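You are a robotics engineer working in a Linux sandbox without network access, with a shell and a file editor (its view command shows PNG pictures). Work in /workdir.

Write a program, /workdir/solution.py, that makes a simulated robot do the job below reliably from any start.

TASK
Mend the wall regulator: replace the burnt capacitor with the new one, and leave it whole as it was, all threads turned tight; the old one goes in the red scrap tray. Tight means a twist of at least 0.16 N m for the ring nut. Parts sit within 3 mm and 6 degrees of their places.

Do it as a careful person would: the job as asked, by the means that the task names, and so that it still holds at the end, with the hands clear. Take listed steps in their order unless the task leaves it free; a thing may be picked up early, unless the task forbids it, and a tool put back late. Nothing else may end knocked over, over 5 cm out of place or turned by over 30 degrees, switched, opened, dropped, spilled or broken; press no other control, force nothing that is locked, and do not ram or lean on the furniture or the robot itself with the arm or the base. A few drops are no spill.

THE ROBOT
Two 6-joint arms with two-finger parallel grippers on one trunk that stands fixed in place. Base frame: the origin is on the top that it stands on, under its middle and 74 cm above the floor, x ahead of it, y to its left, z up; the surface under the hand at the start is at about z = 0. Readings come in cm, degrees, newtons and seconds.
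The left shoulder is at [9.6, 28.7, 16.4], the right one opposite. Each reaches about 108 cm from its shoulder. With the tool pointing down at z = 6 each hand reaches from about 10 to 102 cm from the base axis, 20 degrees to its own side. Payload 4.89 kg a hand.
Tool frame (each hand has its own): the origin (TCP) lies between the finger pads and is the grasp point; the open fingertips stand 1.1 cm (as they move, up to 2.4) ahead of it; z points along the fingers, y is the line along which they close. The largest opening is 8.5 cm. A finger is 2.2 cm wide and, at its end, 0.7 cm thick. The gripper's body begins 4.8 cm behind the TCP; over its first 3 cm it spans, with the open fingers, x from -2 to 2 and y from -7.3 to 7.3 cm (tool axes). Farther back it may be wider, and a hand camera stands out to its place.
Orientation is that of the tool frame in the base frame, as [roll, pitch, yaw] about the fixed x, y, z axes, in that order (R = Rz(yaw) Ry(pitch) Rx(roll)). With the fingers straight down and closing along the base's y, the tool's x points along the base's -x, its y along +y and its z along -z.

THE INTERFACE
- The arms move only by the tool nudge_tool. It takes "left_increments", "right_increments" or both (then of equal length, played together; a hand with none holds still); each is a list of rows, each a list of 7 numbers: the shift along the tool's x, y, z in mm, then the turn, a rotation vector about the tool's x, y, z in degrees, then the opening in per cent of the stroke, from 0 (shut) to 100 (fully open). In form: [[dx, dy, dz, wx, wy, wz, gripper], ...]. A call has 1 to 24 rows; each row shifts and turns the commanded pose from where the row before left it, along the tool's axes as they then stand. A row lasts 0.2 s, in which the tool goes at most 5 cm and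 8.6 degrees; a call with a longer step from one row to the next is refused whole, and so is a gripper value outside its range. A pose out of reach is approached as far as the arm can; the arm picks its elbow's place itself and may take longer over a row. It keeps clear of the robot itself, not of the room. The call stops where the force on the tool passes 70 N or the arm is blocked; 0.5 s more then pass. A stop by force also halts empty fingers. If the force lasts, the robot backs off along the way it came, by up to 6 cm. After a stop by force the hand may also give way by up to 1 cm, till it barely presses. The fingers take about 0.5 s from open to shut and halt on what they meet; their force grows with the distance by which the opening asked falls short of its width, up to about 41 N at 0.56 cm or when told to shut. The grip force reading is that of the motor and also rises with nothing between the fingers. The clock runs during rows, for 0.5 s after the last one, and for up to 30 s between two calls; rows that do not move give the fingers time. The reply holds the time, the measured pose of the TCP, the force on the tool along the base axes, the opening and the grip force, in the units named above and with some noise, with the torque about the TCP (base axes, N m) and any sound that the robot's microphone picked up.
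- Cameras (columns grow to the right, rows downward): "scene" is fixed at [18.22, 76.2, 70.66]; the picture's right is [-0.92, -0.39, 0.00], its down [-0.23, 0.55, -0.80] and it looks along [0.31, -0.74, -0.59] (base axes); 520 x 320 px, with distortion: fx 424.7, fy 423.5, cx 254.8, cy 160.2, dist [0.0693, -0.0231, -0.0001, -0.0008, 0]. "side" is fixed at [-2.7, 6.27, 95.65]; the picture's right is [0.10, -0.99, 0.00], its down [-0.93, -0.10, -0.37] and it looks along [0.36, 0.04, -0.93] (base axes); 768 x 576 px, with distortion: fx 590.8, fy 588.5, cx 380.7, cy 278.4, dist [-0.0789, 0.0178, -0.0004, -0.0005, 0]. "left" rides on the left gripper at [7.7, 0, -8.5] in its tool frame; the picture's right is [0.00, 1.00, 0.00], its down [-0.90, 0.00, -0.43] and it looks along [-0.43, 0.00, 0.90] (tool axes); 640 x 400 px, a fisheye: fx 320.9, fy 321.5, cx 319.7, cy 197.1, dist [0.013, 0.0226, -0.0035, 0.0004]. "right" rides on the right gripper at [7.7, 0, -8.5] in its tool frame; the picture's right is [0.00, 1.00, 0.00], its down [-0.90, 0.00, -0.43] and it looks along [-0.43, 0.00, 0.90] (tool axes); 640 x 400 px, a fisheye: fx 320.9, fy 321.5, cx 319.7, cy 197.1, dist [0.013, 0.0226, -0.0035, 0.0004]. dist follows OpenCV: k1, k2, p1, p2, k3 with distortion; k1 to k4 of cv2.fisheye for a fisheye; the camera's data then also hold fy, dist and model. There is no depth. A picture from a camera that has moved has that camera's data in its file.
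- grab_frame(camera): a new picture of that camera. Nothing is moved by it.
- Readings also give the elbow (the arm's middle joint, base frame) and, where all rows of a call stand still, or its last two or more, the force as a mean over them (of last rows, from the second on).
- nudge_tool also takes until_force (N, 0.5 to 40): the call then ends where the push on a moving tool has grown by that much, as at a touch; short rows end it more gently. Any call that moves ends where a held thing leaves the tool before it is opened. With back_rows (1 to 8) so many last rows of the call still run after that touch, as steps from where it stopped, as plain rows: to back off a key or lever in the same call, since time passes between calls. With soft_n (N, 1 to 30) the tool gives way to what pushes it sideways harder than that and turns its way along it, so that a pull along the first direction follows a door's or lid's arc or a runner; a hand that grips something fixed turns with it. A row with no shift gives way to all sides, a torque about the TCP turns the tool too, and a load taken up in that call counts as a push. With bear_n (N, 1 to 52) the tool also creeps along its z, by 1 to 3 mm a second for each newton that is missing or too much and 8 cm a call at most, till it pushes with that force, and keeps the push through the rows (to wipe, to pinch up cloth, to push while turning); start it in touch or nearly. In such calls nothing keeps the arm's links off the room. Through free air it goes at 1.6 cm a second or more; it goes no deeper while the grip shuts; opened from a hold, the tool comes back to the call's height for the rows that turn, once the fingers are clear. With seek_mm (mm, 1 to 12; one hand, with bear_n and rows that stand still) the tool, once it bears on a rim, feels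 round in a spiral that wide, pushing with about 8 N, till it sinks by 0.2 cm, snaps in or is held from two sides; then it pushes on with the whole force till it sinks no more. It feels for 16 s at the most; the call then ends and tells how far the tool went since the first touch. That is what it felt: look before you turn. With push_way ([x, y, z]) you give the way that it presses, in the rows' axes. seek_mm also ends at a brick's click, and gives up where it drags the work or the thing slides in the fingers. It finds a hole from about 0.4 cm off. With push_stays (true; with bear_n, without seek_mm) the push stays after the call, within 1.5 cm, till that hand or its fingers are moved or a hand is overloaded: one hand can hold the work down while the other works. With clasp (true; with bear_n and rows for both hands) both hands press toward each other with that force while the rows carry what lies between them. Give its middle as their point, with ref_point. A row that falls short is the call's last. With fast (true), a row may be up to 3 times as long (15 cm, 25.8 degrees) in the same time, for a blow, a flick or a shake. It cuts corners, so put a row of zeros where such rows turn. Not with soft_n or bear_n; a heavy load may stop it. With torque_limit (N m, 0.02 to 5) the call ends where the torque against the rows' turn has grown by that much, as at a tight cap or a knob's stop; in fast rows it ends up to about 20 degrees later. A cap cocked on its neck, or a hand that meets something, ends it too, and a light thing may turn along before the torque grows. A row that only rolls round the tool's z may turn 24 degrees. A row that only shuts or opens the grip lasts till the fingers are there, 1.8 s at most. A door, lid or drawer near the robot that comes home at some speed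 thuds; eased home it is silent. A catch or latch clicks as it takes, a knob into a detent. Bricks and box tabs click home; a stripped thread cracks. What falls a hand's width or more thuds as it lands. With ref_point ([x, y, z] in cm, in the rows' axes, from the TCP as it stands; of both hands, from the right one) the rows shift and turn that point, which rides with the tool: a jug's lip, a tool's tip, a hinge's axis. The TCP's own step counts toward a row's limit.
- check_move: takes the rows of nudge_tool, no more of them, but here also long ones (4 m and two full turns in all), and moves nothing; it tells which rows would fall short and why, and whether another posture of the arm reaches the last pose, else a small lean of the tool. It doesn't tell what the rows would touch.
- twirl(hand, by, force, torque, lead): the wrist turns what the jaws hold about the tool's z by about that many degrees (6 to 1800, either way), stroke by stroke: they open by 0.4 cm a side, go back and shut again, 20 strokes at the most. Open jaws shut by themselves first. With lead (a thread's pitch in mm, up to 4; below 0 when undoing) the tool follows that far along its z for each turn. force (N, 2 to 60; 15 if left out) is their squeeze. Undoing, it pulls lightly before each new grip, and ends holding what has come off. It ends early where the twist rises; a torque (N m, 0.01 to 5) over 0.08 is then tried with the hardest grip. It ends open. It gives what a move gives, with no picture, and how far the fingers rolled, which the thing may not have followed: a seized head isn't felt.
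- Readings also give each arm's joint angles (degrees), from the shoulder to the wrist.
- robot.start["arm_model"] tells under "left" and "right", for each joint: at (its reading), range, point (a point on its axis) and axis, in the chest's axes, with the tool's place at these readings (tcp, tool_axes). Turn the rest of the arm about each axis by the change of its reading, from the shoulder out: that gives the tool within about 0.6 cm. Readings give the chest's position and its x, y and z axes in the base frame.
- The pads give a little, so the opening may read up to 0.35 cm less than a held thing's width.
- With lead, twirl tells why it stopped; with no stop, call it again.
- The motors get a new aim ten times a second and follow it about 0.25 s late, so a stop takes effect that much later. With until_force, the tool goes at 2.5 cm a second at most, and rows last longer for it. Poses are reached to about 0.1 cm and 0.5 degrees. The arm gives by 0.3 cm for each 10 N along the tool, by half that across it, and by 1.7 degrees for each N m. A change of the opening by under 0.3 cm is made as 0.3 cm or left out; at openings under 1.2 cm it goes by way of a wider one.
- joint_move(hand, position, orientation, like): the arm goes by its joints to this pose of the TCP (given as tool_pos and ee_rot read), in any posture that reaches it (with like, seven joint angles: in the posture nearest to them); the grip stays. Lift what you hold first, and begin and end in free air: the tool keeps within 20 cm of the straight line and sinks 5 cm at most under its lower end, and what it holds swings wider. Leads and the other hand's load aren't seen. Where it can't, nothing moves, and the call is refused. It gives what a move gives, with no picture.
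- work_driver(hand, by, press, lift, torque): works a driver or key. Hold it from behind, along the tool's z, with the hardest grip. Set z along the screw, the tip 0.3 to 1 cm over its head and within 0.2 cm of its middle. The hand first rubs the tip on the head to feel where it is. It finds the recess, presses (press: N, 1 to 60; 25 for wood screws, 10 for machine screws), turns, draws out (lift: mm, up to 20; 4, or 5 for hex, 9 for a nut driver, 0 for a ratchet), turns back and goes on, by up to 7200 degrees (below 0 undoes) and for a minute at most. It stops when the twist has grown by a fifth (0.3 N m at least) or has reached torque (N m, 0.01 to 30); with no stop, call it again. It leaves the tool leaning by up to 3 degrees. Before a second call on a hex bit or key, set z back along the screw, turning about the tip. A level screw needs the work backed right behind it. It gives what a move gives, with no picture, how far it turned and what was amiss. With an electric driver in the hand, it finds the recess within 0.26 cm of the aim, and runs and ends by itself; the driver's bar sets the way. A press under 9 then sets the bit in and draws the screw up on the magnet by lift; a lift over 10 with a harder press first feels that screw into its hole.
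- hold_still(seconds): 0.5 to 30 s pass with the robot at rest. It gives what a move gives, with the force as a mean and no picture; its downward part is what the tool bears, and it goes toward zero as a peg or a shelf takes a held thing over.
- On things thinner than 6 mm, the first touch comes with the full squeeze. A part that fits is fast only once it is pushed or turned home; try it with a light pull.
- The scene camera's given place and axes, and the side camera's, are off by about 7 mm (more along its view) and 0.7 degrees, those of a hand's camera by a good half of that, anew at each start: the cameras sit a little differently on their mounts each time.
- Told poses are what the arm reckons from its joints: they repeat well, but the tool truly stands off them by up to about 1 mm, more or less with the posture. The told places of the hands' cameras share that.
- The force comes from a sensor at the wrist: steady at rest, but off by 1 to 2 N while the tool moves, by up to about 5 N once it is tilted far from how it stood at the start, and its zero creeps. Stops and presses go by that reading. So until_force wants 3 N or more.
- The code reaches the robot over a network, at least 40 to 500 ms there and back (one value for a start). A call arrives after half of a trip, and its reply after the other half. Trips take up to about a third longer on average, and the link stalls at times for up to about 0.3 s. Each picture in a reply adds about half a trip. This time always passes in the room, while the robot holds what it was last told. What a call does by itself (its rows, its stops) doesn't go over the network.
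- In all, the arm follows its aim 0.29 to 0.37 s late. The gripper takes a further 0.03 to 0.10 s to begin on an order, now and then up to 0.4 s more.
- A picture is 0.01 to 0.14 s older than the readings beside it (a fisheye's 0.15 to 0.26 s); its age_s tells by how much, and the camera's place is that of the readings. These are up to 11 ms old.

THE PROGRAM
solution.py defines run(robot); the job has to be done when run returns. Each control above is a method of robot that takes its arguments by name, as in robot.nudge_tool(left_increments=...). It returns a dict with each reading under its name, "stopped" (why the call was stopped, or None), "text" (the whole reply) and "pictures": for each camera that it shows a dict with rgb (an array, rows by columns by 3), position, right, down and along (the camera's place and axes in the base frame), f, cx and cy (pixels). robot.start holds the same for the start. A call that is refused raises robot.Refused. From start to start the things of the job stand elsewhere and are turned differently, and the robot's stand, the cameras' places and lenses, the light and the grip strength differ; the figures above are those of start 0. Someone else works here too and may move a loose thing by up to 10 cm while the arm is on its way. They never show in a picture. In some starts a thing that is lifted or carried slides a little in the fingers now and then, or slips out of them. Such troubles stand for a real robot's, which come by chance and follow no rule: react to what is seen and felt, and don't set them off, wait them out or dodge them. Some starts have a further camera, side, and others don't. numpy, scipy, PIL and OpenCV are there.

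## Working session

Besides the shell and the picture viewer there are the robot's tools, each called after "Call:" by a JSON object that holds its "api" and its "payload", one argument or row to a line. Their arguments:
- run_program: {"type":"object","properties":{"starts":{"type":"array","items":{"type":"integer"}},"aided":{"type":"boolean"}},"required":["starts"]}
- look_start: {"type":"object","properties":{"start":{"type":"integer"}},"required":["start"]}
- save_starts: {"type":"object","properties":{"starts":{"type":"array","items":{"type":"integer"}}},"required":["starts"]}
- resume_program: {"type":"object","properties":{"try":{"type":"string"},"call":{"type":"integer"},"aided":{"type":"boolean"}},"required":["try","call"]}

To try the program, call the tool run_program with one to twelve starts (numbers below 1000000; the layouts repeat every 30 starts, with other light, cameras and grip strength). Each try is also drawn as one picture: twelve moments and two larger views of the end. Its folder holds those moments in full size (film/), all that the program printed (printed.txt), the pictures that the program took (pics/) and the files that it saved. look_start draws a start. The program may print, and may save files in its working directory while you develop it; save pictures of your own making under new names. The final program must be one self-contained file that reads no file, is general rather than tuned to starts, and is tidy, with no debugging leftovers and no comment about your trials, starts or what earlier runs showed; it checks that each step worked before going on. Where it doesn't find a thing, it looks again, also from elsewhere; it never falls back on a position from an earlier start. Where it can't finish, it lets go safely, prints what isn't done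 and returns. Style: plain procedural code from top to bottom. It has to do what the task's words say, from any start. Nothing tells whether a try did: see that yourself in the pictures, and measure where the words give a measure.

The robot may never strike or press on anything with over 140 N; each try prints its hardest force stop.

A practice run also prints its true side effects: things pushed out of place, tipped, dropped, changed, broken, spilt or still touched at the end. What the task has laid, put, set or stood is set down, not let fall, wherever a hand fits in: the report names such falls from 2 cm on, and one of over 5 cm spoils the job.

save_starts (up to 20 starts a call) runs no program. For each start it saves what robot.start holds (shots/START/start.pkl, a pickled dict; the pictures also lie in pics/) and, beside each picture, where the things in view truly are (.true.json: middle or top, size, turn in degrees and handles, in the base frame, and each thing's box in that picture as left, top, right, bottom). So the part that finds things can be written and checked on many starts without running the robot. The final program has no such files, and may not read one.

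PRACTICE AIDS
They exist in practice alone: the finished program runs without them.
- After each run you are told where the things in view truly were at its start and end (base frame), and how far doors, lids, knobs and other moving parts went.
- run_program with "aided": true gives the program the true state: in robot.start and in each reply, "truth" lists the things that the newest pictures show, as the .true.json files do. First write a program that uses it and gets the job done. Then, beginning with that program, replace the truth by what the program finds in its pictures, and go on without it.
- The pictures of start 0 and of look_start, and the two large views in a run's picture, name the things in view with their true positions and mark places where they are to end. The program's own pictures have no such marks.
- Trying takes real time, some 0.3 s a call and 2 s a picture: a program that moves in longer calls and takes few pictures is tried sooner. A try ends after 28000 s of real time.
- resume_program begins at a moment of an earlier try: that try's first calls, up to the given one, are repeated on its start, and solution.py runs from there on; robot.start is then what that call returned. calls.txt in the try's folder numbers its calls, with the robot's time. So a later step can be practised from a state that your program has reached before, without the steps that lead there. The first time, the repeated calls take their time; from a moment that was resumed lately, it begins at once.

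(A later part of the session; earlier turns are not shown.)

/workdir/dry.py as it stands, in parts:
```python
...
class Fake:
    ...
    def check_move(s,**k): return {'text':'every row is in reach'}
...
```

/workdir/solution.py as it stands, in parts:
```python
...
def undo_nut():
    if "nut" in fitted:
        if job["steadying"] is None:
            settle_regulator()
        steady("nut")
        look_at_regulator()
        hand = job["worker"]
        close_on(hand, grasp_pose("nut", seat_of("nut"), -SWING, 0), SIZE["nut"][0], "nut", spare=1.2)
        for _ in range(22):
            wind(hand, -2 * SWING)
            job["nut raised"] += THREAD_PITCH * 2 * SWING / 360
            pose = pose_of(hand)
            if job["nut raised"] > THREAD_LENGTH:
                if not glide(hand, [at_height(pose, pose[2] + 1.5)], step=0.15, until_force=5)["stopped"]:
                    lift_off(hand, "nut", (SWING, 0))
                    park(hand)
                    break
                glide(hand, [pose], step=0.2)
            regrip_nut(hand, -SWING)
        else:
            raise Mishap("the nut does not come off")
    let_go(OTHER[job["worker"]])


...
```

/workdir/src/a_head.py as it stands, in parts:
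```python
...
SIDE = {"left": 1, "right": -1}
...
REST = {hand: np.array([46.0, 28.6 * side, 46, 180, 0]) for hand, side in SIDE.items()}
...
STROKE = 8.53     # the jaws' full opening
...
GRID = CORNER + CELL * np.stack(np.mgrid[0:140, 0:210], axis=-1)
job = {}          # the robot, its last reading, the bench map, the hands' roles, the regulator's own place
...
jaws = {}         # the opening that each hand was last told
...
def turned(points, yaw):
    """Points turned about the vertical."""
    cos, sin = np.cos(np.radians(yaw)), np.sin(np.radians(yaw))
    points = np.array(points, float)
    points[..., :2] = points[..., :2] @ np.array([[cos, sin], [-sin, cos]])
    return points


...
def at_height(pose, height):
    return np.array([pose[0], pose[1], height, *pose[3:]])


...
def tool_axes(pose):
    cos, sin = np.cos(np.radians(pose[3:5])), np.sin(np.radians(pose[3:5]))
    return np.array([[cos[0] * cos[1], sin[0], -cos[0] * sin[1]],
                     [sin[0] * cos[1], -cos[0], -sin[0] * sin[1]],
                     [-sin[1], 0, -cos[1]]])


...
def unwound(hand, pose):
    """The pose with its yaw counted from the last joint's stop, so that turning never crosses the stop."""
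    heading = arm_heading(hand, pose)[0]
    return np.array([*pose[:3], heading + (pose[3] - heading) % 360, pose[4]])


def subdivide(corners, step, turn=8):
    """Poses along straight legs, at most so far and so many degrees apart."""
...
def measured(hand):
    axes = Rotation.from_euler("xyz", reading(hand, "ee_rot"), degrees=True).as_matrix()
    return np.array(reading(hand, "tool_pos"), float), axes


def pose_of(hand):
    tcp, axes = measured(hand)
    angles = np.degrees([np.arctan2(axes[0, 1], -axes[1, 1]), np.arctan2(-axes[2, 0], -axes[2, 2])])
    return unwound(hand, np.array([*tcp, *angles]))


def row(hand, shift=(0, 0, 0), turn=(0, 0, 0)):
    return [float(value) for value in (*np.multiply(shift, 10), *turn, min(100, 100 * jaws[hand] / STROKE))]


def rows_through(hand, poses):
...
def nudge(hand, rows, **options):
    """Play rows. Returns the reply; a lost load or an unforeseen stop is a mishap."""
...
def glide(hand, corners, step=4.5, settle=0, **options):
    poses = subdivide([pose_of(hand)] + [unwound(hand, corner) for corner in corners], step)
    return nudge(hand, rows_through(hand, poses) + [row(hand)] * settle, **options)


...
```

View /workdir/runs/020_start0/film.png

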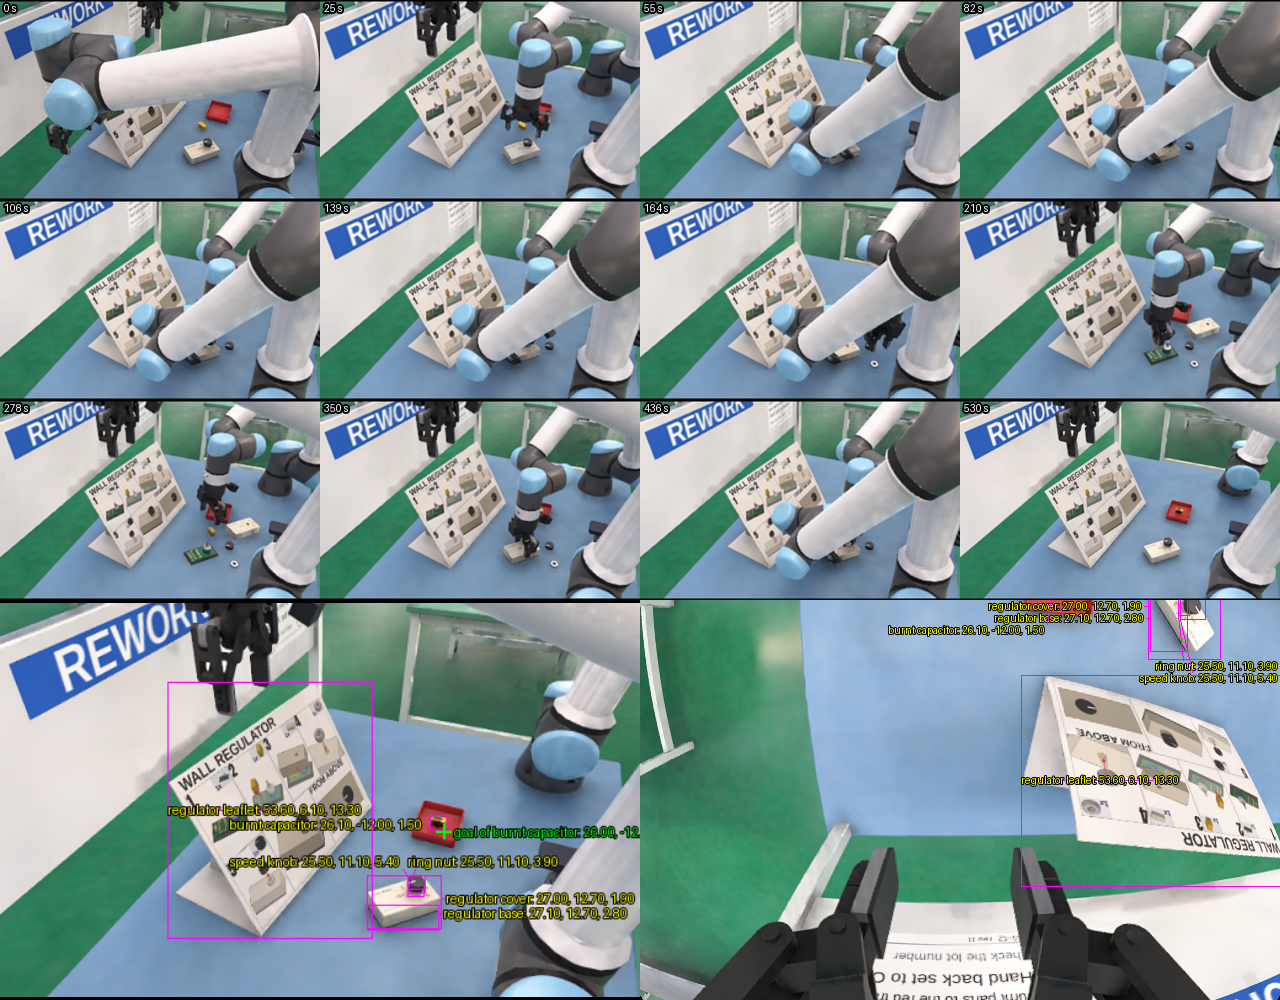

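```bash
cd /workdir; cut -c1-210 runs/020_start0/printed.txt | sed 's/STOP stopped in row \([0-9]*\).*as was asked.*/STOP \1/' | head -150
```

```text
      t2 r glide<survey<run n8 [45.97, -28.58, 45.98, 180.0, 0.1] F [0.3, 0.4, 0.6] Tz 0.02 w 8.53 0.1  
      t5 l glide<survey<run n9 [45.94, 28.61, 46.04, 180.0, 0.0] F [0.2, 0.0, -0.4] Tz -0.01 w 8.53 0.1  
      t7 l glide<view_from<overview n7 [31.02, 19.97, 35.06, 179.94, -25.1] F [-0.4, -0.3, -1.9] Tz -0.01 w 8.53 0.1  
      t9 l glide<rest<make_way_for n5 [46.06, 28.68, 45.99, 180.0, -0.1] F [-0.2, 0.1, -0.5] Tz 0.0 w 8.53 0.0  
      t12 r glide<view_from<overview n8 [30.99, -10.08, 35.02, 179.84, -25.1] F [0.6, -1.8, 0.4] Tz -0.1 w 8.53 0.1  
   seen 1 regulator [  27.1   13.     0.  -134. ] 0
   seen 1 tray [ 26. -12.   0. -90.] None
   seen 1 new capacitor [  30.3   -0.6    0.  -117. ] 0
done: find the things
      t15 r glide<view_from<look n10 [28.78, 14.83, 10.56, 226.1, 0.1] F [0.5, -0.3, 0.6] Tz 0.01 w 8.53 0.1  
   seen 3 regulator [  27.1   13.     0.  -134. ] 0
      t19 r glide<view_from<calibrate n15 [28.59, 11.01, 10.52, 126.2, 0.0] F [-0.2, 0.6, 0.1] Tz 0.0 w 8.53 0.0  
      t22 r glide<view_from<calibrate n9 [29.56, 13.06, 17.08, 181.1, 0.2] F [0.0, -0.3, 0.2] Tz -0.01 w 8.53 0.1  
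      t25 r glide<view_from<calibrate n14 [27.09, 15.52, 13.92, 270.6, -0.0] F [0.4, 0.0, 0.4] Tz 0.02 w 8.53 0.0  
      t28 r glide<view_from<calibrate n9 [25.02, 14.34, 10.51, 326.0, -0.0] F [0.1, 0.2, 0.9] Tz 0.01 w 8.53 0.0  
      t33 r glide<rest<make_way_for n19 [46.14, -28.51, 46.04, 180.2, 0.1] F [-0.1, 0.4, 0.0] Tz 0.01 w 8.53 0.1  
      t38 l glide<travel<close_on n18 [26.27, 12.06, 10.45, 46.28, 38.0] F [-1.3, -0.5, 1.4] Tz 0.08 w 7.52 0.1  
      t41 l feel_down<close_on<steady n8 [26.31, 12.09, 2.77, 45.98, 38.0] F [-1.4, -0.5, 1.2] Tz 0.09 w 7.52 0.0  
      t43 l set_jaws<close_on<steady n1 [26.25, 12.1, 2.78, 46.04, 38.0] F [-1.0, -0.5, 1.3] Tz 0.08 w 5.88 40.7  
      t47 r glide<travel<close_on n13 [24.91, 10.9, 10.65, 226.03, 19.8] F [0.7, -0.1, 1.0] Tz 0.05 w 4.2 0.0  
      t49 r feel_down<close_on<take n4 [25.09, 10.91, 7.37, 226.1, 19.9] F [0.4, 0.1, 0.7] Tz 0.01 w 4.2 0.1  
      t51 r set_jaws<close_on<take n1 [25.08, 10.9, 7.39, 226.07, 20.1] F [1.5, 1.6, 0.9] Tz -0.01 w 3.0 41.1  
      t55 r glide<pull_knob<run n16 [25.04, 10.86, 10.38, 226.07, 20.3] F [0.8, 0.3, 0.3] Tz -0.01 w 3.0 41.3  ['heard: pop']
      t56 r glide<carry<set_down n1 [25.03, 10.88, 11.22, 226.07, 20.3] F [0.4, 0.5, 0.2] Tz -0.02 w 3.0 40.9  
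      t58 r glide<carry<set_down n8 [18.05, 5.03, 9.27, 226.03, 19.9] F [0.6, 0.4, 0.5] Tz 0.01 w 3.0 40.8  
      t62 r feel_down<set_down<park n13 [18.04, 5.06, 2.83, 226.07, 19.9] F [0.1, 0.3, 1.4] Tz 0.01 w 3.0 40.9 STOP 12
      t64 r set_jaws<let_go<set_down n1 [18.04, 5.05, 2.82, 226.07, 19.9] F [0.2, 0.1, 1.1] Tz 0.01 w 4.56 0.0  
      t65 r glide<let_go<set_down n4 [18.02, 5.03, 10.48, 226.1, 19.9] F [0.8, 0.3, 0.8] Tz -0.01 w 4.56 0.0  
done: pull the knob off
      t66 l set_jaws<steady<undo_nut n1 [26.24, 12.14, 2.77, 46.04, 38.1] F [-1.3, -0.6, 1.1] Tz 0.05 w 7.28 0.0  
      t69 l feel_down<steady<undo_nut n5 [29.58, 15.57, 2.65, 45.98, 38.1] F [-1.0, -0.9, 1.2] Tz 0.01 w 7.28 0.0  
      t71 l set_jaws<steady<undo_nut n1 [29.6, 15.59, 2.68, 45.94, 38.1] F [-1.2, -0.9, 1.7] Tz 0.05 w 5.88 40.8  
      t73 r glide<view_from<look n7 [28.84, 14.81, 10.49, 226.0, 0.1] F [-0.1, -0.3, 0.4] Tz 0.0 w 8.53 0.0  
   seen 8 regulator [  27.    12.9    0.  -134. ] 0
      t76 r glide<travel<close_on n12 [25.47, 11.31, 10.52, 142.1, 0.0] F [0.2, -0.1, 0.2] Tz 0.0 w 3.84 0.1  
      t79 r feel_down<close_on<undo_nut n5 [25.45, 11.31, 6.24, 141.6, -0.0] F [0.1, 0.3, 0.4] Tz 0.03 w 3.84 0.1  
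      t80 r set_jaws<close_on<undo_nut n1 [25.45, 11.32, 6.26, 141.6, -0.0] F [-0.5, 0.3, 2.3] Tz -0.05 w 2.56 41.1  
      t82 r wind<undo_nut<run n7 [25.44, 11.32, 6.32, 309.6, -0.1] F [-0.2, 0.4, 1.6] Tz -0.01 w 2.56 40.7  
      t86 r regrip_nut<undo_nut<run n10 [25.42, 11.32, 6.29, 142.2, -0.0] F [0.0, -0.2, 1.3] Tz 0.0 w 2.52 40.6  
      t88 r wind<undo_nut<run n7 [25.43, 11.31, 6.36, 310.1, 0.0] F [0.2, -0.1, 1.0] Tz -0.02 w 2.52 40.9  
      t92 r regrip_nut<undo_nut<run n11 [25.42, 11.31, 6.33, 142.3, -0.0] F [0.2, 0.0, 0.9] Tz -0.01 w 2.6 40.9  
      t94 r wind<undo_nut<run n7 [25.42, 11.31, 6.42, 309.8, 0.0] F [-0.5, 0.5, 0.4] Tz -0.03 w 2.6 40.8  
      t98 r regrip_nut<undo_nut<run n10 [25.42, 11.31, 6.4, 142.2, 0.1] F [-0.4, -0.3, 0.5] Tz -0.02 w 2.52 41.1  
      t100 r wind<undo_nut<run n7 [25.45, 11.31, 6.47, 310.2, -0.1] F [0.2, 0.0, 1.0] Tz -0.03 w 2.52 40.5  
      t104 r regrip_nut<undo_nut<run n11 [25.39, 11.29, 6.53, 142.1, -0.1] F [0.3, 0.3, 1.8] Tz -0.02 w 2.6 40.9  
      t106 r wind<undo_nut<run n7 [25.49, 11.3, 6.62, 309.9, -0.1] F [-0.5, -1.1, 2.5] Tz -0.02 w 2.6 40.9  
      t110 r regrip_nut<undo_nut<run n10 [25.47, 11.31, 6.57, 142.1, 0.1] F [0.2, 0.0, 0.9] Tz 0.01 w 2.56 40.9  
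      t112 r wind<undo_nut<run n7 [25.46, 11.3, 6.64, 310.0, -0.2] F [0.3, -0.2, 1.1] Tz -0.03 w 2.56 40.9  
      t116 r regrip_nut<undo_nut<run n10 [25.44, 11.3, 6.62, 142.1, -0.2] F [0.5, 0.2, 0.9] Tz -0.02 w 2.56 41.2  
      t118 r wind<undo_nut<run n7 [25.48, 11.28, 6.69, 310.1, -0.2] F [0.4, 0.1, 0.4] Tz -0.02 w 2.56 40.9  
      t121 r regrip_nut<undo_nut<run n11 [25.45, 11.27, 6.68, 142.0, -0.1] F [0.2, -0.1, 1.5] Tz 0.0 w 2.6 40.9  
      t124 r wind<undo_nut<run n7 [25.43, 11.29, 6.76, 310.1, -0.1] F [-0.1, -0.5, 0.7] Tz -0.02 w 2.6 40.7  
      t127 r regrip_nut<undo_nut<run n11 [25.42, 11.29, 6.75, 142.2, -0.1] F [0.2, -0.1, 0.8] Tz -0.04 w 2.52 41.1  
      t130 r wind<undo_nut<run n7 [25.48, 11.26, 6.84, 309.9, -0.2] F [0.3, -0.7, 0.6] Tz -0.02 w 2.52 40.7  
      t133 r regrip_nut<undo_nut<run n10 [25.46, 11.27, 6.83, 142.0, -0.1] F [0.4, 0.1, 0.9] Tz -0.02 w 2.6 40.9  
      t135 r wind<undo_nut<run n7 [25.45, 11.28, 6.88, 310.0, -0.1] F [0.3, -0.3, 0.2] Tz -0.03 w 2.6 41.0  
      t139 r regrip_nut<undo_nut<run n10 [25.44, 11.28, 6.87, 142.1, -0.1] F [0.2, 0.1, 0.3] Tz -0.02 w 2.56 40.1  
      t141 r wind<undo_nut<run n7 [25.42, 11.23, 6.95, 309.8, -0.1] F [0.1, 0.3, 0.5] Tz -0.02 w 2.56 41.2  
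      t145 r regrip_nut<undo_nut<run n10 [25.42, 11.25, 6.94, 142.5, 0.0] F [0.2, 0.6, 0.4] Tz -0.03 w 2.56 41.2  
      t147 r wind<undo_nut<run n7 [25.47, 11.26, 7.02, 310.4, -0.0] F [-0.2, -0.4, 0.6] Tz -0.02 w 2.56 40.8  
      t151 r regrip_nut<undo_nut<run n11 [25.48, 11.29, 7.03, 142.0, -0.1] F [-0.4, -0.3, 1.2] Tz -0.03 w 2.6 40.6  
      t153 r wind<undo_nut<run n7 [25.48, 11.25, 7.09, 309.8, -0.2] F [0.2, 0.1, 0.8] Tz 0.02 w 2.6 41.0  
      t156 r glide<undo_nut<run n10 [25.46, 11.29, 8.64, 309.9, -0.2] F [0.0, -0.3, 0.0] Tz 0.0 w 2.6 40.6  
      t157 r glide<carry<set_down n1 [25.46, 11.27, 9.36, 309.9, -0.2] F [0.0, 0.3, -0.1] Tz -0.01 w 2.6 41.0  
      t160 r glide<carry<set_down n9 [15.54, 13.07, 3.76, 309.9, 0.2] F [0.3, 0.5, 0.7] Tz 0.02 w 2.6 40.8  
      t162 r feel_down<set_down<park n7 [15.46, 13.02, 2.69, 309.9, 0.2] F [0.3, 0.1, 1.6] Tz 0.03 w 2.6 40.7 STOP 6
      t163 r set_jaws<let_go<set_down n1 [15.46, 13.02, 2.69, 309.9, 0.2] F [0.1, 0.3, 1.2] Tz 0.02 w 4.16 0.1  
      t164 r glide<let_go<set_down n4 [15.47, 13.05, 10.47, 309.9, 0.1] F [0.2, 0.3, 0.3] Tz 0.0 w 4.16 0.0  
      t166 l set_jaws<let_go<undo_nut n1 [29.6, 15.59, 2.67, 45.94, 38.1] F [-1.1, -0.6, 1.0] Tz 0.04 w 7.48 0.1  
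      t167 l glide<let_go<undo_nut n4 [29.54, 15.57, 10.55, 46.0, 38.0] F [-1.5, -0.7, 0.9] Tz 0.04 w 7.48 0.2  
done: undo the ring nut
      t171 l glide<rest<make_way_for n18 [46.16, 28.63, 45.91, 179.8, -0.2] F [0.0, 0.1, -0.6] Tz -0.03 w 7.48 0.0  
      t175 r glide<view_from<look n14 [28.74, 14.74, 10.56, 225.9, 0.1] F [-0.4, 0.3, 0.4] Tz 0.01 w 8.53 0.0  
   seen 9 regulator [  27.    12.9    0.  -134. ] 0
      t177 r glide<travel<close_on n1 [27.03, 12.87, 10.49, 225.9, -0.1] F [0.0, 0.2, 0.9] Tz 0.01 w 7.92 0.1  
      t180 r feel_down<close_on<take n7 [26.93, 12.91, 3.87, 225.9, 0.0] F [-0.2, 0.0, 0.9] Tz 0.01 w 7.92 0.1  
      t182 r set_jaws<close_on<take n1 [26.94, 12.92, 3.9, 226.2, 0.1] F [-0.3, -0.4, 3.4] Tz 0.02 w 5.88 40.7  
      t186 r glide<carry<set_down n4 [26.9, 12.93, 9.75, 226.2, 0.1] F [-0.2, 0.2, -0.3] Tz -0.01 w 5.88 40.4  
      t190 r glide<carry<set_down n16 [15.59, -5.09, 6.76, 226.2, -0.1] F [0.7, 0.2, 0.0] Tz 0.01 w 5.88 41.5  
      t192 r feel_down<set_down<park n9 [15.51, -5.0, 3.49, 226.2, 0.1] F [-0.4, -0.2, 0.9] Tz 0.04 w 5.88 40.8 STOP 9
      t194 r set_jaws<let_go<set_down n1 [15.51, -5.0, 3.48, 226.2, 0.1] F [-0.1, -0.2, 1.0] Tz 0.02 w 7.48 0.2  
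      t195 r glide<let_go<set_down n4 [15.47, -4.99, 10.47, 226.2, -0.1] F [-0.1, 0.1, 0.1] Tz -0.01 w 7.48 0.1  
done: lift the cover off
      t198 r glide<view_from<look n6 [27.73, -10.2, 10.53, 226.2, 0.1] F [-0.6, 0.3, 0.8] Tz 0.01 w 8.53 0.0  
   seen 10 tray [ 26. -12.   0. -90.] None
      t200 r glide<view_from<look n8 [28.74, 14.74, 10.4, 226.2, -0.0] F [-0.3, -0.8, 0.4] Tz 0.02 w 8.53 0.0  
   seen 11 regulator [  27.    12.9    0.  -134. ] 0
      t202 r glide<travel<close_on n2 [28.54, 14.52, 10.49, 225.7, -0.0] F [0.2, 0.2, 0.6] Tz -0.01 w 4.2 0.0  
      t206 r feel_down<close_on<take n7 [28.44, 14.42, 4.26, 226.2, -0.0] F [-0.2, 0.0, 0.9] Tz 0.04 w 4.2 0.1  
      t207 r set_jaws<close_on<take n1 [28.44, 14.42, 4.27, 226.2, -0.0] F [-0.5, 0.1, 1.8] Tz 0.02 w 3.0 40.8  
      t210 r glide<carry<set_down n4 [28.49, 14.44, 9.88, 226.2, -0.0] F [-0.1, -0.1, 0.0] Tz 0.0 w 3.0 40.7  
      t214 r glide<carry<set_down n19 [25.9, -11.96, 6.81, 269.8, -0.1] F [0.1, 0.8, 0.2] Tz 0.02 w 3.0 41.0  
      t217 r feel_down<set_down<scrap_burnt_capacitor n10 [26.05, -12.01, 3.89, 270.1, -0.0] F [0.3, 0.2, 1.7] Tz 0.02 w 3.0 40.8 STOP stopped in row 10 (right hand): the force on the tool changed by as much as
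      t218 r set_jaws<let_go<set_down n1 [26.04, -12.01, 3.88, 270.1, -0.0] F [0.2, 0.4, 1.4] Tz 0.02 w 4.56 0.1  
      t220 r glide<let_go<set_down n4 [25.99, -12.06, 10.44, 270.1, 0.1] F [-0.1, 0.4, 0.2] Tz 0.01 w 4.56 0.0  
      t222 r glide<view_from<look n4 [26.03, -9.49, 10.49, 270.1, -0.0] F [0.4, -0.6, 0.3] Tz 0.01 w 8.53 0.0  
   seen 12 burnt capacitor [ 26.1 -12.    0.4 -90. ] 0
done: put the burnt capacitor in the tray
      t224 r glide<view_from<look n9 [28.75, 14.74, 10.49, 226.0, -0.0] F [-0.1, -0.4, 0.1] Tz 0.02 w 8.53 0.1  
   seen 13 regulator [  27.    12.9    0.  -134. ] 0
      t227 r glide<view_from<look n6 [31.46, 1.58, 10.51, 242.9, -0.3] F [-0.5, 0.7, 0.9] Tz 0.01 w 8.53 0.0  
   seen 14 new capacitor [  30.3   -0.6    0.  -117. ] 0
      t228 r glide<travel<close_on n1 [30.3, -0.54, 10.49, 242.9, 0.0] F [0.2, -0.2, 0.3] Tz 0.0 w 5.04 0.0  
      t232 r feel_down<close_on<take n8 [30.31, -0.7, 3.49, 242.9, -0.0] F [-0.2, 0.0, 0.9] Tz 0.02 w 5.04 0.0  
      t233 r set_jaws<close_on<take n1 [30.31, -0.71, 3.5, 242.9, -0.0] F [-0.3, 0.2, 1.3] Tz 0.02 w 3.0 40.6  
      t235 r glide<carry<insert n1 [30.31, -0.68, 4.46, 242.9, 0.0] F [0.0, 0.1, -0.1] Tz 0.01 w 3.0 41.0  
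      t238 r glide<carry<insert n13 [28.42, 14.49, 9.87, 226.2, -0.0] F [-0.4, 0.0, 0.6] Tz 0.01 w 3.0 40.8  
      t242 r feel_down<insert<seat_new_capacitor n16 [28.57, 14.47, 5.19, 226.2, -0.1] F [-0.2, 0.0, 1.6] Tz 0.03 w 3.0 40.7 STOP stopped in row 11 (right hand): the force on the tool changed by as much as was 
      t245 r insert<seat_new_capacitor<run n3 [28.49, 14.44, 4.64, 226.2, -0.1] F [-0.4, -0.1, 1.8] Tz 0.02 w 3.0 41.1 STOP stopped in row 3 (right hand): it sank and bears again, or is held from two sides; the
      t262 r insert<seat_new_capacitor<run n3 [28.52, 14.42, 4.64, 225.7, 0.2] F [0.4, 2.2, 7.4] Tz 0.05 w 3.0 41.0  ['the right tool went since the first touch: [0.02, -0.03, 0.0]']
seat the new capacitor: the new capacitor stops 0.4 cm above its seat
      t266 r glide<carry<set_down n4 [28.53, 14.31, 9.53, 226.2, 0.2] F [-0.6, 0.0, 0.3] Tz -0.01 w 3.0 41.2  
      t269 r glide<carry<set_down n12 [25.91, 0.97, 4.5, 225.9, -0.4] F [-0.2, 0.3, 1.1] Tz 0.03 w 3.0 41.0  
      t270 r feel_down<set_down<park n7 [26.06, 1.05, 3.82, 225.3, 0.3] F [-0.2, 0.3, 1.8] Tz 0.03 w 3.0 40.9 STOP 6
      t272 r set_jaws<let_go<set_down n1 [26.06, 1.05, 3.81, 225.4, 0.3] F [0.2, -0.3, 1.3] Tz 0.03 w 4.56 0.1  
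      t273 r glide<let_go<set_down n4 [26.04, 0.98, 10.49, 225.4, 0.3] F [0.5, -0.2, 0.1] Tz 0.0 w 4.56 0.1  
      t275 r glide<view_from<look n7 [28.75, 14.76, 10.48, 226.3, -0.4] F [-0.1, -0.2, 0.1] Tz 0.02 w 8.53 0.0  
   seen 15 regulator [  27.    12.9    0.  -134. ] 0
      t278 r glide<view_from<look n6 [27.67, 2.77, 10.48, 225.8, 0.0] F [0.4, 0.5, 0.5] Tz 0.01 w 8.53 0.1  
   seen 16 new capacitor [  26.1    1.1    0.  -135. ] 0
      t279 r glide<travel<close_on n2 [26.11, 1.14, 10.45, 224.8, 0.3] F [0.1, 0.6, 0.3] Tz 0.01 w 5.04 0.0  
      t283 r feel_down<close_on<take n7 [26.09, 1.09, 3.53, 224.8, -0.0] F [0.2, 0.1, 1.2] Tz 0.04 w 5.04 0.1  
      t285 r set_jaws<close_on<take n1 [26.1, 1.09, 3.54, 224.8, -0.0] F [-0.5, 0.1, 3.2] Tz 0.04 w 3.0 40.8  
      t286 r glide<carry<insert n1 [26.09, 1.02, 4.38, 224.8, 0.1] F [-0.2, 0.2, 0.2] Tz 0.0 w 3.0 40.4  
      t289 r glide<carry<insert n12 [28.5, 14.53, 9.82, 226.3, -0.2] F [-0.2, -0.5, 0.0] Tz 0.02 w 3.0 40.7  
      t293 r feel_down<insert<seat_new_capacitor n16 [28.55, 14.49, 4.85, 225.8, 0.2] F [0.0, -0.2, 1.1] Tz 0.03 w 3.0 40.7 STOP stopped in row 13 (right hand): the force on the tool changed by as much as was a
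      t310 r insert<seat_new_capacitor<run n3 [28.53, 14.52, 4.33, 226.4, -0.5] F [1.9, -2.3, 9.4] Tz 0.01 w 3.0 40.7  ['the right tool went since the first touch: [-0.05, 0.02, -0.49]']
      t312 r set_jaws<let_go<seat n1 [28.52, 14.52, 4.33, 226.4, -0.5] F [0.6, 0.4, 0.5] Tz 0.02 w 3.96 0.1  
      t313 r glide<let_go<seat n4 [28.41, 14.5, 10.08, 225.9, -0.9] F [-0.3, -0.5, 0.3] Tz 0.01 w 3.96 0.1  
      t315 r set_jaws<press<check_seated n1 [28.41, 14.5, 10.09, 225.91, -1.0] F [0.0, -0.2, 0.4] Tz 0.01 w 0.0 33.0  
      t316 r glide<travel<press n2 [28.5, 14.52, 10.47, 225.9, -0.2] F [-0.3, -0.2, 0.5] Tz 0.0 w 0.0 33.3  
      t320 r feel_down<press<check_seated n13 [28.54, 14.5, 5.39, 225.9, 0.3] F [-0.6, 0.0, 2.0] Tz 0.04 w 0.0 33.0 STOP 12
      t322 r press<check_seated<seat_new_capacitor n8 [28.57, 14.52, 5.37, 225.9, 0.3] F [-3.8, -2.1, 19.8] Tz 0.04 w 0.0 30.5  
      t324 r glide<press<check_seated n3 [28.5, 14.47, 9.75, 225.9, 0.1] F [-0.2, 0.4, 0.2] Tz 0.01 w 0.0 33.4  
done: seat the new capacitor
      t325 r glide<view_from<look n4 [28.76, 14.68, 10.49, 225.9, 0.1] F [-0.6, -0.1, 0.7] Tz 0.0 w 8.53 0.2  
   seen 17 regulator [  27.    12.9    0.  -135. ] 0
      t328 r glide<view_from<look n8 [17.18, -3.16, 10.52, 225.9, -0.3] F [0.3, 0.5, 1.0] Tz 0.03 w 8.53 0.1  
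   seen 18 cover [  15.5   -5.     0.  -134. ] 0
      t329 r glide<travel<close_on n1 [15.54, -4.99, 10.51, 226.2, 0.4] F [0.0, -0.2, 0.7] Tz 0.02 w 7.92 0.1  
      t333 r feel_down<close_on<take n8 [15.45, -5.07, 3.54, 226.2, -0.4] F [0.1, 0.0, 1.3] Tz 0.03 w 7.92 0.0  
      t335 r set_jaws<close_on<take n1 [15.44, -5.08, 3.55, 226.2, -0.3] F [-0.1, -1.1, 6.6] Tz 0.08 w 5.88 40.9  
      t337 r glide<carry<insert n3 [15.43, -5.12, 6.71, 226.2, -0.4] F [-0.2, -0.2, -0.3] Tz 0.01 w 5.88 41.0  
      t341 r glide<carry<insert n16 [27.07, 12.85, 9.74, 224.7, 0.1] F [-0.6, -0.8, 0.3] Tz 0.03 w 5.88 41.0  
      t344 r feel_down<insert<put_cover_on n17 [27.03, 13.0, 5.34, 225.2, 0.0] F [-0.2, 0.0, 1.6] Tz 0.04 w 5.88 40.2 STOP 10
      t350 r insert<put_cover_on<run n3 [26.98, 12.72, 3.94, 225.3, -0.2] F [-0.8, -0.3, 1.6] Tz 0.03 w 5.88 40.8 STOP stopped in row 3 (right hand): it sank and bears again, or is held from two sides; the com 
      t351 r set_jaws<let_go<seat n1 [26.98, 12.73, 3.94, 225.3, -0.2] F [-0.6, 0.2, 0.9] Tz 0.02 w 6.87 0.0  
      t352 r glide<let_go<seat n4 [26.97, 12.72, 10.51, 225.3, -0.2] F [-0.4, -0.3, 0.1] Tz 0.01 w 6.87 0.0  
      t354 r set_jaws<press<check_seated n1 [26.97, 12.72, 10.51, 225.3, -0.2] F [-0.4, -0.1, 0.2] Tz 0.01 w 0.0 31.7  
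      t355 r glide<travel<press n1 [27.71, 13.6, 10.51, 225.3, -0.2] F [-0.5, -0.6, 0.5] Tz 0.02 w 0.0 31.4  
```

```bash
cd /workdir && cut -c1-230 runs/020_start0/printed.txt | sed 's/STOP stopped in row \([0-9]*\).*as was.*/STOP \1/' | tail -n +151 | grep -v "regrip_nut<tighten" | head -60; echo; cut -c1-260 runs/020_start12/printed.txt | sed 's/STOP stopped in row \([0-9]*\).*as was.*/STOP \1/' | head -42 | tail -26
```

```text
      t359 r feel_down<press<check_seated n12 [27.71, 13.63, 5.89, 225.3, 0.2] F [0.1, 0.2, 1.6] Tz 0.02 w 0.0 30.8 STOP 12
      t361 r press<check_seated<put_cover_on n8 [27.72, 13.65, 5.86, 225.3, 0.2] F [-2.3, -2.6, 14.5] Tz 0.04 w 0.0 30.5  
      t363 r glide<press<check_seated n3 [27.68, 13.54, 9.91, 225.3, 0.0] F [0.1, -0.3, 0.1] Tz 0.01 w 0.0 31.0  
done: put the cover on
      t364 r glide<view_from<look n4 [28.82, 14.68, 10.49, 224.8, -0.2] F [-0.2, -0.3, 0.3] Tz 0.02 w 8.53 0.0  
   seen 19 regulator [  27.1   12.8    0.  -135. ] 0
      t368 r glide<rest<make_way_for n15 [45.98, -28.64, 45.9, 180.1, 0.1] F [0.1, 0.1, 0.7] Tz 0.03 w 8.53 0.1  
      t373 l glide<travel<close_on n18 [29.6, 15.34, 10.5, 45.18, 37.9] F [-1.0, -0.8, 0.9] Tz 0.05 w 7.48 0.1  
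      t377 l feel_down<close_on<steady n8 [29.6, 15.32, 2.72, 44.96, 38.1] F [-1.3, -0.6, 0.8] Tz 0.07 w 7.48 0.1  
      t378 l set_jaws<close_on<steady n1 [29.61, 15.33, 2.75, 44.86, 38.1] F [-1.1, -0.5, 1.0] Tz 0.06 w 5.88 40.7  
      t382 r glide<view_from<look n15 [28.77, 14.63, 10.61, 225.1, -0.0] F [0.2, -0.1, 0.8] Tz 0.02 w 8.53 0.1  
   seen 20 regulator [  27.1   12.8    0.  -135. ] 0
      t384 r glide<view_from<look n5 [17.25, 14.77, 10.49, 225.9, 0.1] F [0.2, 0.0, 0.5] Tz 0.02 w 8.53 0.2  
   seen 21 nut [  15.5   13.     0.  -111. ] 0
      t386 r glide<travel<close_on n2 [15.61, 13.08, 10.55, 219.0, 0.1] F [0.7, 0.5, 0.5] Tz 0.02 w 4.63 0.2  
      t390 r feel_down<close_on<take n8 [15.35, 12.98, 2.61, 219.0, 0.2] F [-0.3, -0.3, 0.6] Tz 0.02 w 4.63 0.0  
      t391 r set_jaws<close_on<take n1 [15.35, 12.97, 2.6, 219.1, 0.1] F [0.2, 0.1, 0.9] Tz 0.03 w 2.6 40.5  
      t392 r glide<carry<insert n1 [15.35, 12.98, 3.65, 219.0, -0.0] F [-0.4, 0.0, -0.1] Tz 0.01 w 2.6 40.8  
      t396 r glide<carry<insert n14 [25.62, 11.23, 9.03, 308.6, 0.2] F [0.3, -0.2, 0.5] Tz 0.02 w 2.6 41.2  
      t399 r feel_down<insert<tighten_nut n12 [25.52, 11.18, 6.99, 309.1, -0.0] F [0.3, 0.1, 0.8] Tz 0.02 w 2.6 40.9 STOP 12
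      t402 r wind<tighten_nut<run n7 [25.51, 11.27, 6.95, 141.4, 0.1] F [-1.2, 1.1, 0.2] Tz 0.05 w 2.6 40.6  
      t408 r wind<tighten_nut<run n7 [25.53, 11.24, 6.9, 140.8, 0.1] F [-0.6, 1.0, 0.7] Tz 0.05 w 2.52 41.4  
      t415 r wind<tighten_nut<run n7 [25.53, 11.2, 6.8, 141.3, 0.1] F [-0.2, 0.5, 0.6] Tz 0.05 w 2.6 40.8  
      t420 r wind<tighten_nut<run n7 [25.54, 11.23, 6.72, 140.8, 0.2] F [0.4, 1.2, 0.2] Tz 0.05 w 2.56 40.5  
      t426 r wind<tighten_nut<run n7 [25.51, 11.24, 6.65, 141.4, 0.1] F [-0.1, -0.2, 0.5] Tz 0.04 w 2.56 40.6  
      t432 r wind<tighten_nut<run n7 [25.54, 11.21, 6.58, 140.7, -0.0] F [0.5, 0.7, 0.8] Tz 0.04 w 2.6 40.2  
      t438 r wind<tighten_nut<run n7 [25.53, 11.22, 6.53, 141.2, 0.2] F [-0.5, 0.0, 0.4] Tz 0.05 w 2.52 40.8  
      t444 r wind<tighten_nut<run n7 [25.54, 11.24, 6.45, 141.0, -0.0] F [0.0, 0.2, 0.5] Tz 0.06 w 2.6 40.9  
      t450 r wind<tighten_nut<run n7 [25.53, 11.23, 6.39, 140.7, -0.0] F [-0.1, -0.2, 0.6] Tz 0.06 w 2.56 40.3  
      t456 r wind<tighten_nut<run n7 [25.54, 11.25, 6.3, 141.4, 0.1] F [-0.1, 0.8, 0.8] Tz 0.05 w 2.52 41.2  
      t462 r wind<tighten_nut<run n7 [25.52, 11.25, 6.2, 140.8, 0.2] F [0.1, -0.2, 0.7] Tz 0.06 w 2.6 40.5  
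      t469 r wind<tighten_nut<run n7 [25.52, 11.24, 6.16, 141.1, 0.2] F [-0.2, 0.0, 0.1] Tz 0.05 w 2.52 40.7  
      t477 r wind<tighten_nut<run n24 [25.51, 11.25, 6.19, 168.9, 0.1] F [-0.5, -0.8, 0.2] Tz -0.18 w 2.56 40.5 STOP stopped in row 22 (right hand): the torque grew by the amount asked; the commanded pose is 
      t479 r tighten_nut<run<run n3 [25.47, 11.28, 6.19, 168.4, -0.0] F [-0.5, -0.1, 0.4] Tz 0.39 w 2.52 41.0  
      t480 r set_jaws<let_go<tighten_nut n1 [25.46, 11.28, 6.18, 167.9, 0.0] F [0.3, 0.0, 0.2] Tz 0.02 w 3.51 0.1  
      t481 r glide<let_go<tighten_nut n3 [25.47, 11.29, 10.48, 167.9, 0.0] F [-0.2, -0.2, -0.1] Tz 0.0 w 3.51 0.0  
      t482 l set_jaws<let_go<tighten_nut n1 [29.61, 15.33, 2.74, 44.86, 38.0] F [-1.2, -1.3, 0.8] Tz 0.01 w 7.48 0.1  
      t484 l glide<let_go<tighten_nut n4 [29.59, 15.34, 10.5, 44.86, 37.9] F [-1.2, -0.4, 0.8] Tz 0.05 w 7.48 0.0  
done: tighten the ring nut
      t492 l glide<rest<make_way_for n31 [46.16, 28.65, 45.97, 179.8, -0.1] F [-0.1, -0.2, -0.5] Tz 0.0 w 7.48 0.0  
      t495 r glide<view_from<look n10 [28.92, 14.53, 10.49, 224.9, 0.1] F [0.0, 0.2, 0.5] Tz 0.03 w 8.53 0.1  
   seen 22 regulator [  27.1   12.8    0.  -135. ] 0
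      t497 r glide<view_from<look n6 [20.24, 7.22, 10.52, 226.3, 0.1] F [0.3, 0.3, 0.4] Tz 0.0 w 8.53 0.0  
   seen 23 knob [  18.4    5.5    0.  -134. ] 0
      t499 r glide<travel<close_on n1 [18.42, 5.59, 10.5, 225.8, 0.1] F [0.2, 0.2, 0.5] Tz 0.03 w 5.04 0.0  
      t503 r feel_down<close_on<take n8 [18.4, 5.46, 2.68, 225.8, 0.1] F [0.6, 0.5, 0.9] Tz 0.03 w 5.04 0.1  
      t505 r set_jaws<close_on<take n1 [18.4, 5.45, 2.67, 226.1, 0.1] F [0.3, 0.1, 1.0] Tz 0.03 w 3.0 40.0  
      t506 r glide<carry<insert n1 [18.38, 5.43, 3.64, 226.1, 0.1] F [-0.2, -0.3, -0.2] Tz 0.01 w 3.0 40.3  
      t508 r glide<carry<insert n9 [25.59, 11.27, 9.1, 225.1, 0.1] F [-0.6, 0.2, 0.5] Tz 0.01 w 3.0 41.2  
      t511 r feel_down<insert<push_knob_on n12 [25.51, 11.21, 7.4, 225.1, 0.1] F [0.3, 0.5, 2.0] Tz 0.03 w 3.0 39.9 STOP 12
      t513 r set_jaws<let_go<seat n1 [25.51, 11.21, 7.39, 225.1, 0.1] F [0.6, 0.3, 1.2] Tz 0.04 w 4.0 0.0  
      t514 r glide<let_go<seat n2 [25.57, 11.25, 10.5, 225.1, -0.1] F [0.4, 0.1, 0.0] Tz 0.0 w 4.0 0.1  
      t515 r glide<view_from<look n4 [28.88, 14.55, 10.46, 224.6, -0.4] F [-0.4, -0.2, 0.4] Tz 0.03 w 8.53 0.0  
   seen 24 regulator [  27.1   12.8    0.  -135. ] 0
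      t518 r set_jaws<press<check_seated n1 [28.87, 14.55, 10.46, 224.6, -0.4] F [0.0, 0.1, 0.7] Tz 0.02 w 0.0 30.6  
      t519 r glide<travel<press n3 [25.53, 11.2, 10.45, 224.6, 0.2] F [0.3, -0.1, 0.3] Tz 0.03 w 0.0 31.1  
      t521 r feel_down<press<check_seated n9 [25.59, 11.36, 8.66, 224.6, 0.1] F [0.4, 0.8, 2.1] Tz 0.04 w 0.0 30.8 STOP 8
      t524 r press<check_seated<push_knob_on n8 [25.59, 11.39, 8.5, 224.6, 0.2] F [-7.0, -8.7, 52.0] Tz 0.04 w 0.0 30.9  ['heard: snap']
      t525 r glide<press<check_seated n2 [25.52, 11.16, 8.54, 224.6, -0.3] F [0.7, 0.8, 1.4] Tz 0.03 w 0.0 30.3  
done: push the knob on

      t40 l glide<travel<close_on n11 [28.87, 2.1, 10.58, 112.59, 38.1] F [-0.9, 1.0, 0.3] Tz 0.01 w 7.52 0.0  
      t44 l feel_down<close_on<steady n8 [28.65, 2.04, 2.7, 111.96, 38.1] F [-1.2, 0.7, 0.6] Tz 0.05 w 7.52 0.0  
      t46 l set_jaws<close_on<steady n1 [28.64, 2.06, 2.72, 111.66, 38.1] F [-0.1, -0.6, 0.4] Tz 0.04 w 5.89 40.1  
      t50 r glide<travel<close_on n15 [29.18, 0.48, 10.46, 291.83, 19.8] F [0.6, 0.2, 1.1] Tz 0.06 w 4.19 0.1  
      t52 r feel_down<close_on<take n4 [29.28, 0.54, 7.39, 292.37, 19.9] F [-0.3, 0.7, 1.0] Tz 0.03 w 4.19 0.2  
      t53 r set_jaws<close_on<take n1 [29.27, 0.53, 7.43, 292.37, 19.9] F [-0.1, 0.6, 0.4] Tz -0.02 w 3.01 39.3  
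      t57 r glide<pull_knob<run n15 [29.31, 0.61, 10.51, 292.3, 20.2] F [0.3, 0.7, 0.3] Tz 0.03 w 3.01 39.8  ['heard: pop']
      t58 r glide<carry<set_down n1 [29.3, 0.59, 11.31, 292.3, 20.2] F [0.6, 0.2, -0.3] Tz 0.03 w 3.01 40.0  
      t60 r glide<carry<set_down n8 [35.22, -7.09, 9.17, 292.27, 20.0] F [0.4, 0.8, 0.3] Tz 0.04 w 3.01 40.3  
      t64 r feel_down<set_down<park n13 [35.25, -7.09, 2.82, 292.33, 19.7] F [0.4, 0.7, 2.7] Tz 0.03 w 3.01 40.0 STOP 13
      t66 r set_jaws<let_go<set_down n1 [35.25, -7.09, 2.81, 292.33, 19.7] F [0.0, 0.6, 1.4] Tz 0.04 w 4.56 0.0  
      t67 r glide<let_go<set_down n4 [35.26, -7.07, 10.53, 292.23, 19.9] F [-0.3, 0.6, 0.8] Tz 0.01 w 4.56 0.0  
done: pull the knob off
      t68 l set_jaws<steady<undo_nut n1 [28.62, 2.09, 2.73, 111.61, 38.1] F [-1.4, 0.8, -0.7] Tz 0.05 w 7.28 0.0  
      t71 l feel_down<steady<undo_nut n5 [27.23, 5.86, 2.68, 111.61, 38.1] F [-1.1, 0.2, 0.0] Tz 0.04 w 7.28 0.0  ["left hand out of reach, approached as far as the arm can: row 5 (row 5: the arm would meet the robot's body; short by 0.9 cm and 0.0 degrees)"]
undo the ring nut: the left hand fell short: out of reach
      t73 l glide<let_go<recover n4 [27.13, 5.84, 10.52, 112.05, 37.9] F [-1.0, 0.4, -0.4] Tz 0.01 w 7.28 0.1  
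      t76 l glide<rest<make_way_for n11 [45.97, 28.67, 45.95, 179.8, 0.2] F [-0.7, -0.5, -0.4] Tz 0.0 w 7.28 0.1  
      t78 r glide<view_from<look n6 [27.25, 5.62, 10.46, 291.9, -0.0] F [0.1, -0.4, 0.4] Tz 0.0 w 8.51 0.0  
   seen 8 regulator [ 28.2   3.3   0.  -68. ] 0
      t82 r glide<rest<make_way_for n15 [46.04, -28.47, 46.09, 180.2, -0.0] F [-0.3, 0.5, -0.5] Tz 0.01 w 8.51 0.1  
      t85 l glide<travel<close_on n11 [26.89, 6.55, 10.6, 112.28, 38.0] F [-0.9, 0.7, 0.0] Tz 0.01 w 7.55 0.1  
      t87 l feel_down<close_on<steady n8 [26.84, 6.57, 8.0, 112.26, 38.3] F [-1.4, 0.2, -0.3] Tz 0.09 w 7.55 0.0  ["left hand out of reach, approached as far as the arm can: row 3 (row 3: the arm would meet the robot's body; short by 0.4 cm and 0.0 degrees)"]
undo the ring nut: the left hand fell short: out of reach
      t88 l glide<let_go<recover n2 [26.83, 6.57, 10.41, 112.2, 38.3] F [-1.4, 0.5, -0.8] Tz 0.04 w 7.55 0.0  
      t91 l glide<rest<make_way_for n12 [46.1, 28.38, 46.11, 179.7, -0.1] F [-0.8, -0.4, 0.3] Tz 0.0 w 7.55 0.0  
```

```bash
cd /workdir && ls runs/020_start0 | head -50 | tr '\n' ' '; sed -n 1,6p runs/020_start0/calls.txt | cut -c1-300; cat lib0.py | head -80; grep -h "STOP" runs/0[01]*/printed.txt | cut -c1-400 | grep -i "commanded" | head -5
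```

```text
calls.txt film film.png pics printed.txt solution.py view001.pkl view002.pkl view003.pkl view004.pkl view005.pkl view006.pkl view007.pkl view008.pkl view009.pkl view010.pkl view011.pkl view012.pkl view013.pkl view014.pkl view015.pkl view016.pkl view017.pkl view018.pkl view019.pkl view020.pkl view021.pkl view022.pkl view023.pkl view024.pkl 1 2.4 s nudge_tool
2 5.0 s nudge_tool
3 5.0 s check_move
4 7.2 s nudge_tool
5 7.3 s grab_frame
6 9.2 s nudge_tool
import numpy as np, cv2, time, pickle
from scipy.spatial.transform import Rotation as Rot
S={}
def note(r):
    S['r']=r
    return r
def pose(h):
    r=S['r']
    return np.array(r[h+'_tool_pos'],float), Rot.from_euler('xyz',r[h+'_ee_rot'],degrees=True).as_matrix()
def down(yaw,tilt=0):
    # tool x (camera side) points to azimuth yaw; tilt>0 leans the hand's body towards the camera side
    R=Rot.from_euler('z',yaw,degrees=True).as_matrix()@np.diag([1.,-1,-1])
    return R@Rot.from_euler('y',-tilt,degrees=True).as_matrix()
def rows_to(p0,R0,p1,R1,g,step=4.5,ang=8):
    rv=Rot.from_matrix(R0.T@R1).as_rotvec()
    n=max(1,int(np.ceil(max(np.linalg.norm(p1-p0)/step,np.degrees(np.linalg.norm(rv))/ang))))
    rows=[]
    for i in range(n):
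        R=R0@Rot.from_rotvec(rv*i/n).as_matrix()
        rows.append([*(R.T@(p1-p0)/n*10),*np.degrees(rv/n),g])
    return [[float(v) for v in r] for r in rows]
G={'left':100,'right':100}
def brief(h,tag=''):
    r=S['r']
    print(tag,'t',r['time_s'],h,r[h+'_tool_pos'],r[h+'_ee_rot'],'F',r[h+'_force'],'T',r[h+'_wrist_torque'],'w',r[h+'_gripper_width'],r[h+'_grip_force'],'stop',(r['stopped'] or '')[:60])
    extra=[l for l in r['text'].split('\n') if not l.startswith(('left_','right_','chest','time_s','left joints allow','right joints allow','stopped in row','stops so far'))]
    if extra: print('   >>',extra)
def move(h,p,R=None,g=None,step=4.5,ang=8,tag='',**kw):
    p0,R0=pose(h)
    if R is None: R=R0
    if g is not None: G[h]=g
    rows=rows_to(p0,R0,np.array(p,float),R,G[h],step,ang)
    for i in range(0,len(rows),24):
        r=note(S['robot'].nudge_tool(**{h+'_increments':rows[i:i+24]},**kw))
        if r['stopped']: break
    brief(h,tag)
    return r
def grip(h,g,tag='grip'):
    G[h]=g
    r=note(S['robot'].nudge_tool(**{h+'_increments':[[0,0,0,0,0,0,g]]}))
    brief(h,tag)
    return r
def truth(r=None):
    r=r or S['r']
    t=r.get('truth')
    return {x['name']:x for x in t} if t else {}
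def ptruth(r=None):
    for n,t in truth(r).items():
        if n not in('regulator leaflet','red scrap tray','scrap tray') and S.get('seen',{}).get(n)!=str(t): print('     ',n,t.get('centre'),t.get('size'),t.get('yaw'),t.get('tilt'),t.get('foot_top_z')); S.setdefault('seen',{})[n]=str(t)
def snap(h,name=None):
    r=S['robot'].grab_frame(camera=h)
    if name: pickle.dump({'pic':r['pictures'][h],'pose':pose(h) if h in G else None,'truth':r.get('truth')},open(name+'.pkl','wb'))
    return r

def reg(c,yaw,u,v,z):
    a=np.radians(yaw)
    return np.array([c[0]+u*np.cos(a)-v*np.sin(a),c[1]+u*np.sin(a)+v*np.cos(a),z])
def rest(h,tag='rest'):
    note(S['robot'].hold_still(seconds=0.5)); brief(h,tag)
def chk(h,p,R):
    p0,R0=pose(h)
    rv=np.degrees(Rot.from_matrix(R0.T@R).as_rotvec())
    r=S['robot'].check_move(**{h+'_increments':[[*map(float,R0.T@(np.array(p)-p0)*10),*map(float,rv),G[h]]]})
    return r['text']
```

```bash
cd /workdir && cat > src/x_probe.py <<'EOF'

import pickle,re
def run(robot):
    job.update(robot=robot, reading=robot.start, steadying=None, worker="right")
    job.update({"nut raised": 0.0, "bare": np.ones(GRID.shape[:2], bool), "tall": np.full((*GRID.shape[:2], 1), 99.0)})
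    jaws.update(left=STROKE, right=STROKE)
    for hand in sorted(SIDE, key=lambda hand: abs(pose_of(hand)[1])):
        glide(hand, [at_height(pose_of(hand), REST[hand][2]), REST[hand]],settle=3)
    out=[]
    hand='left'
    for tilt in (38,20,0,-20,-35):
      for z in (2.7,10.5):
        for azim in (-55,):
          for rel in range(15,360,15):
            d=turned([1,0],azim)
            def P(span):
                p=np.array([0,0,z,azim+30+rel,tilt],float)
                p[:2]=np.array([6,42])+d*span+24.2*tool_axes(p)[:2,2]
                return unwound(hand,p)
            poses=subdivide([pose_of(hand),at_height(P(38),30)],100,90)+[P(38)]
            n0=len(poses)
            spans=np.arange(37,37-(24-n0),-1.0)
            poses+=[P(s) for s in spans]
            t=robot.check_move(**{hand+'_increments':rows_through(hand,poses)})['text']
            out.append((tilt,z,azim,rel,n0,spans,np.array(poses),t))
    pickle.dump(out,open('limits.pkl','wb'))
    print(out[5][-1])
    # tracking
    hand='right'
    glide(hand,[np.array([26,-8,30,226,0.]),np.array([26,-8,10.5,226,0.])],settle=5)
    cmd=list(measured(hand))
    def go(p,step,settle=0,**o):
        poses=subdivide([np.array([*cmd[0],*last[3:]]),p],step)
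        rows=[]
        for q in poses:
            turn=Rotation.from_matrix(cmd[1].T@tool_axes(q)).as_rotvec(degrees=True)
            rows.append(row(hand,cmd[1].T@(q[:3]-cmd[0]),turn)); cmd[:]=q[:3].copy(),tool_axes(q)
        last[:]=p
        r=nudge(hand,rows+[row(hand)]*settle,**o)
        e0=pose_of(hand)-unwound(hand,p)
        job['reading']=robot.hold_still(seconds=0.5); e1=pose_of(hand)-unwound(hand,p)
        job['reading']=robot.hold_still(seconds=1); e2=pose_of(hand)-unwound(hand,p)
        print(np.round(p,1),step,o,np.round(e0,2),np.round(e1,2),np.round(e2,2))
        return r
    last=pose_of(hand)
    rng=np.random.default_rng(0)
    for i in range(8):
        p=np.array([rng.uniform(15,26),rng.uniform(-25,-5),12,rng.uniform(180,300),0])
        go(p,4.5)
        go(at_height(p,8),1.0,until_force=5)
        go(at_height(p,7),0.2,until_force=5)
        go(at_height(p,7)+[0.05,0,0,0,0],0.2)
        go(at_height(p,7)+[0.05,0.05,0,0,0],0.2)
        go(p,2)
    jaws[hand]=0
    p=np.array([16,-24,12,226,0.]); go(p,4.5); go(at_height(p,4),1.0,until_force=5)
    r=go(at_height(p,1.5),0.2,until_force=5); print(r['text'])
    r=nudge(hand,[row(hand)]*8,bear_n=20); print(r['text'])
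    r=nudge(hand,[row(hand,(0,0,-2))]+[row(hand)]*3); print(pose_of(hand))
EOF
cat src/a_head.py src/x_probe.py > solution.py
```

```text
(no output)
```

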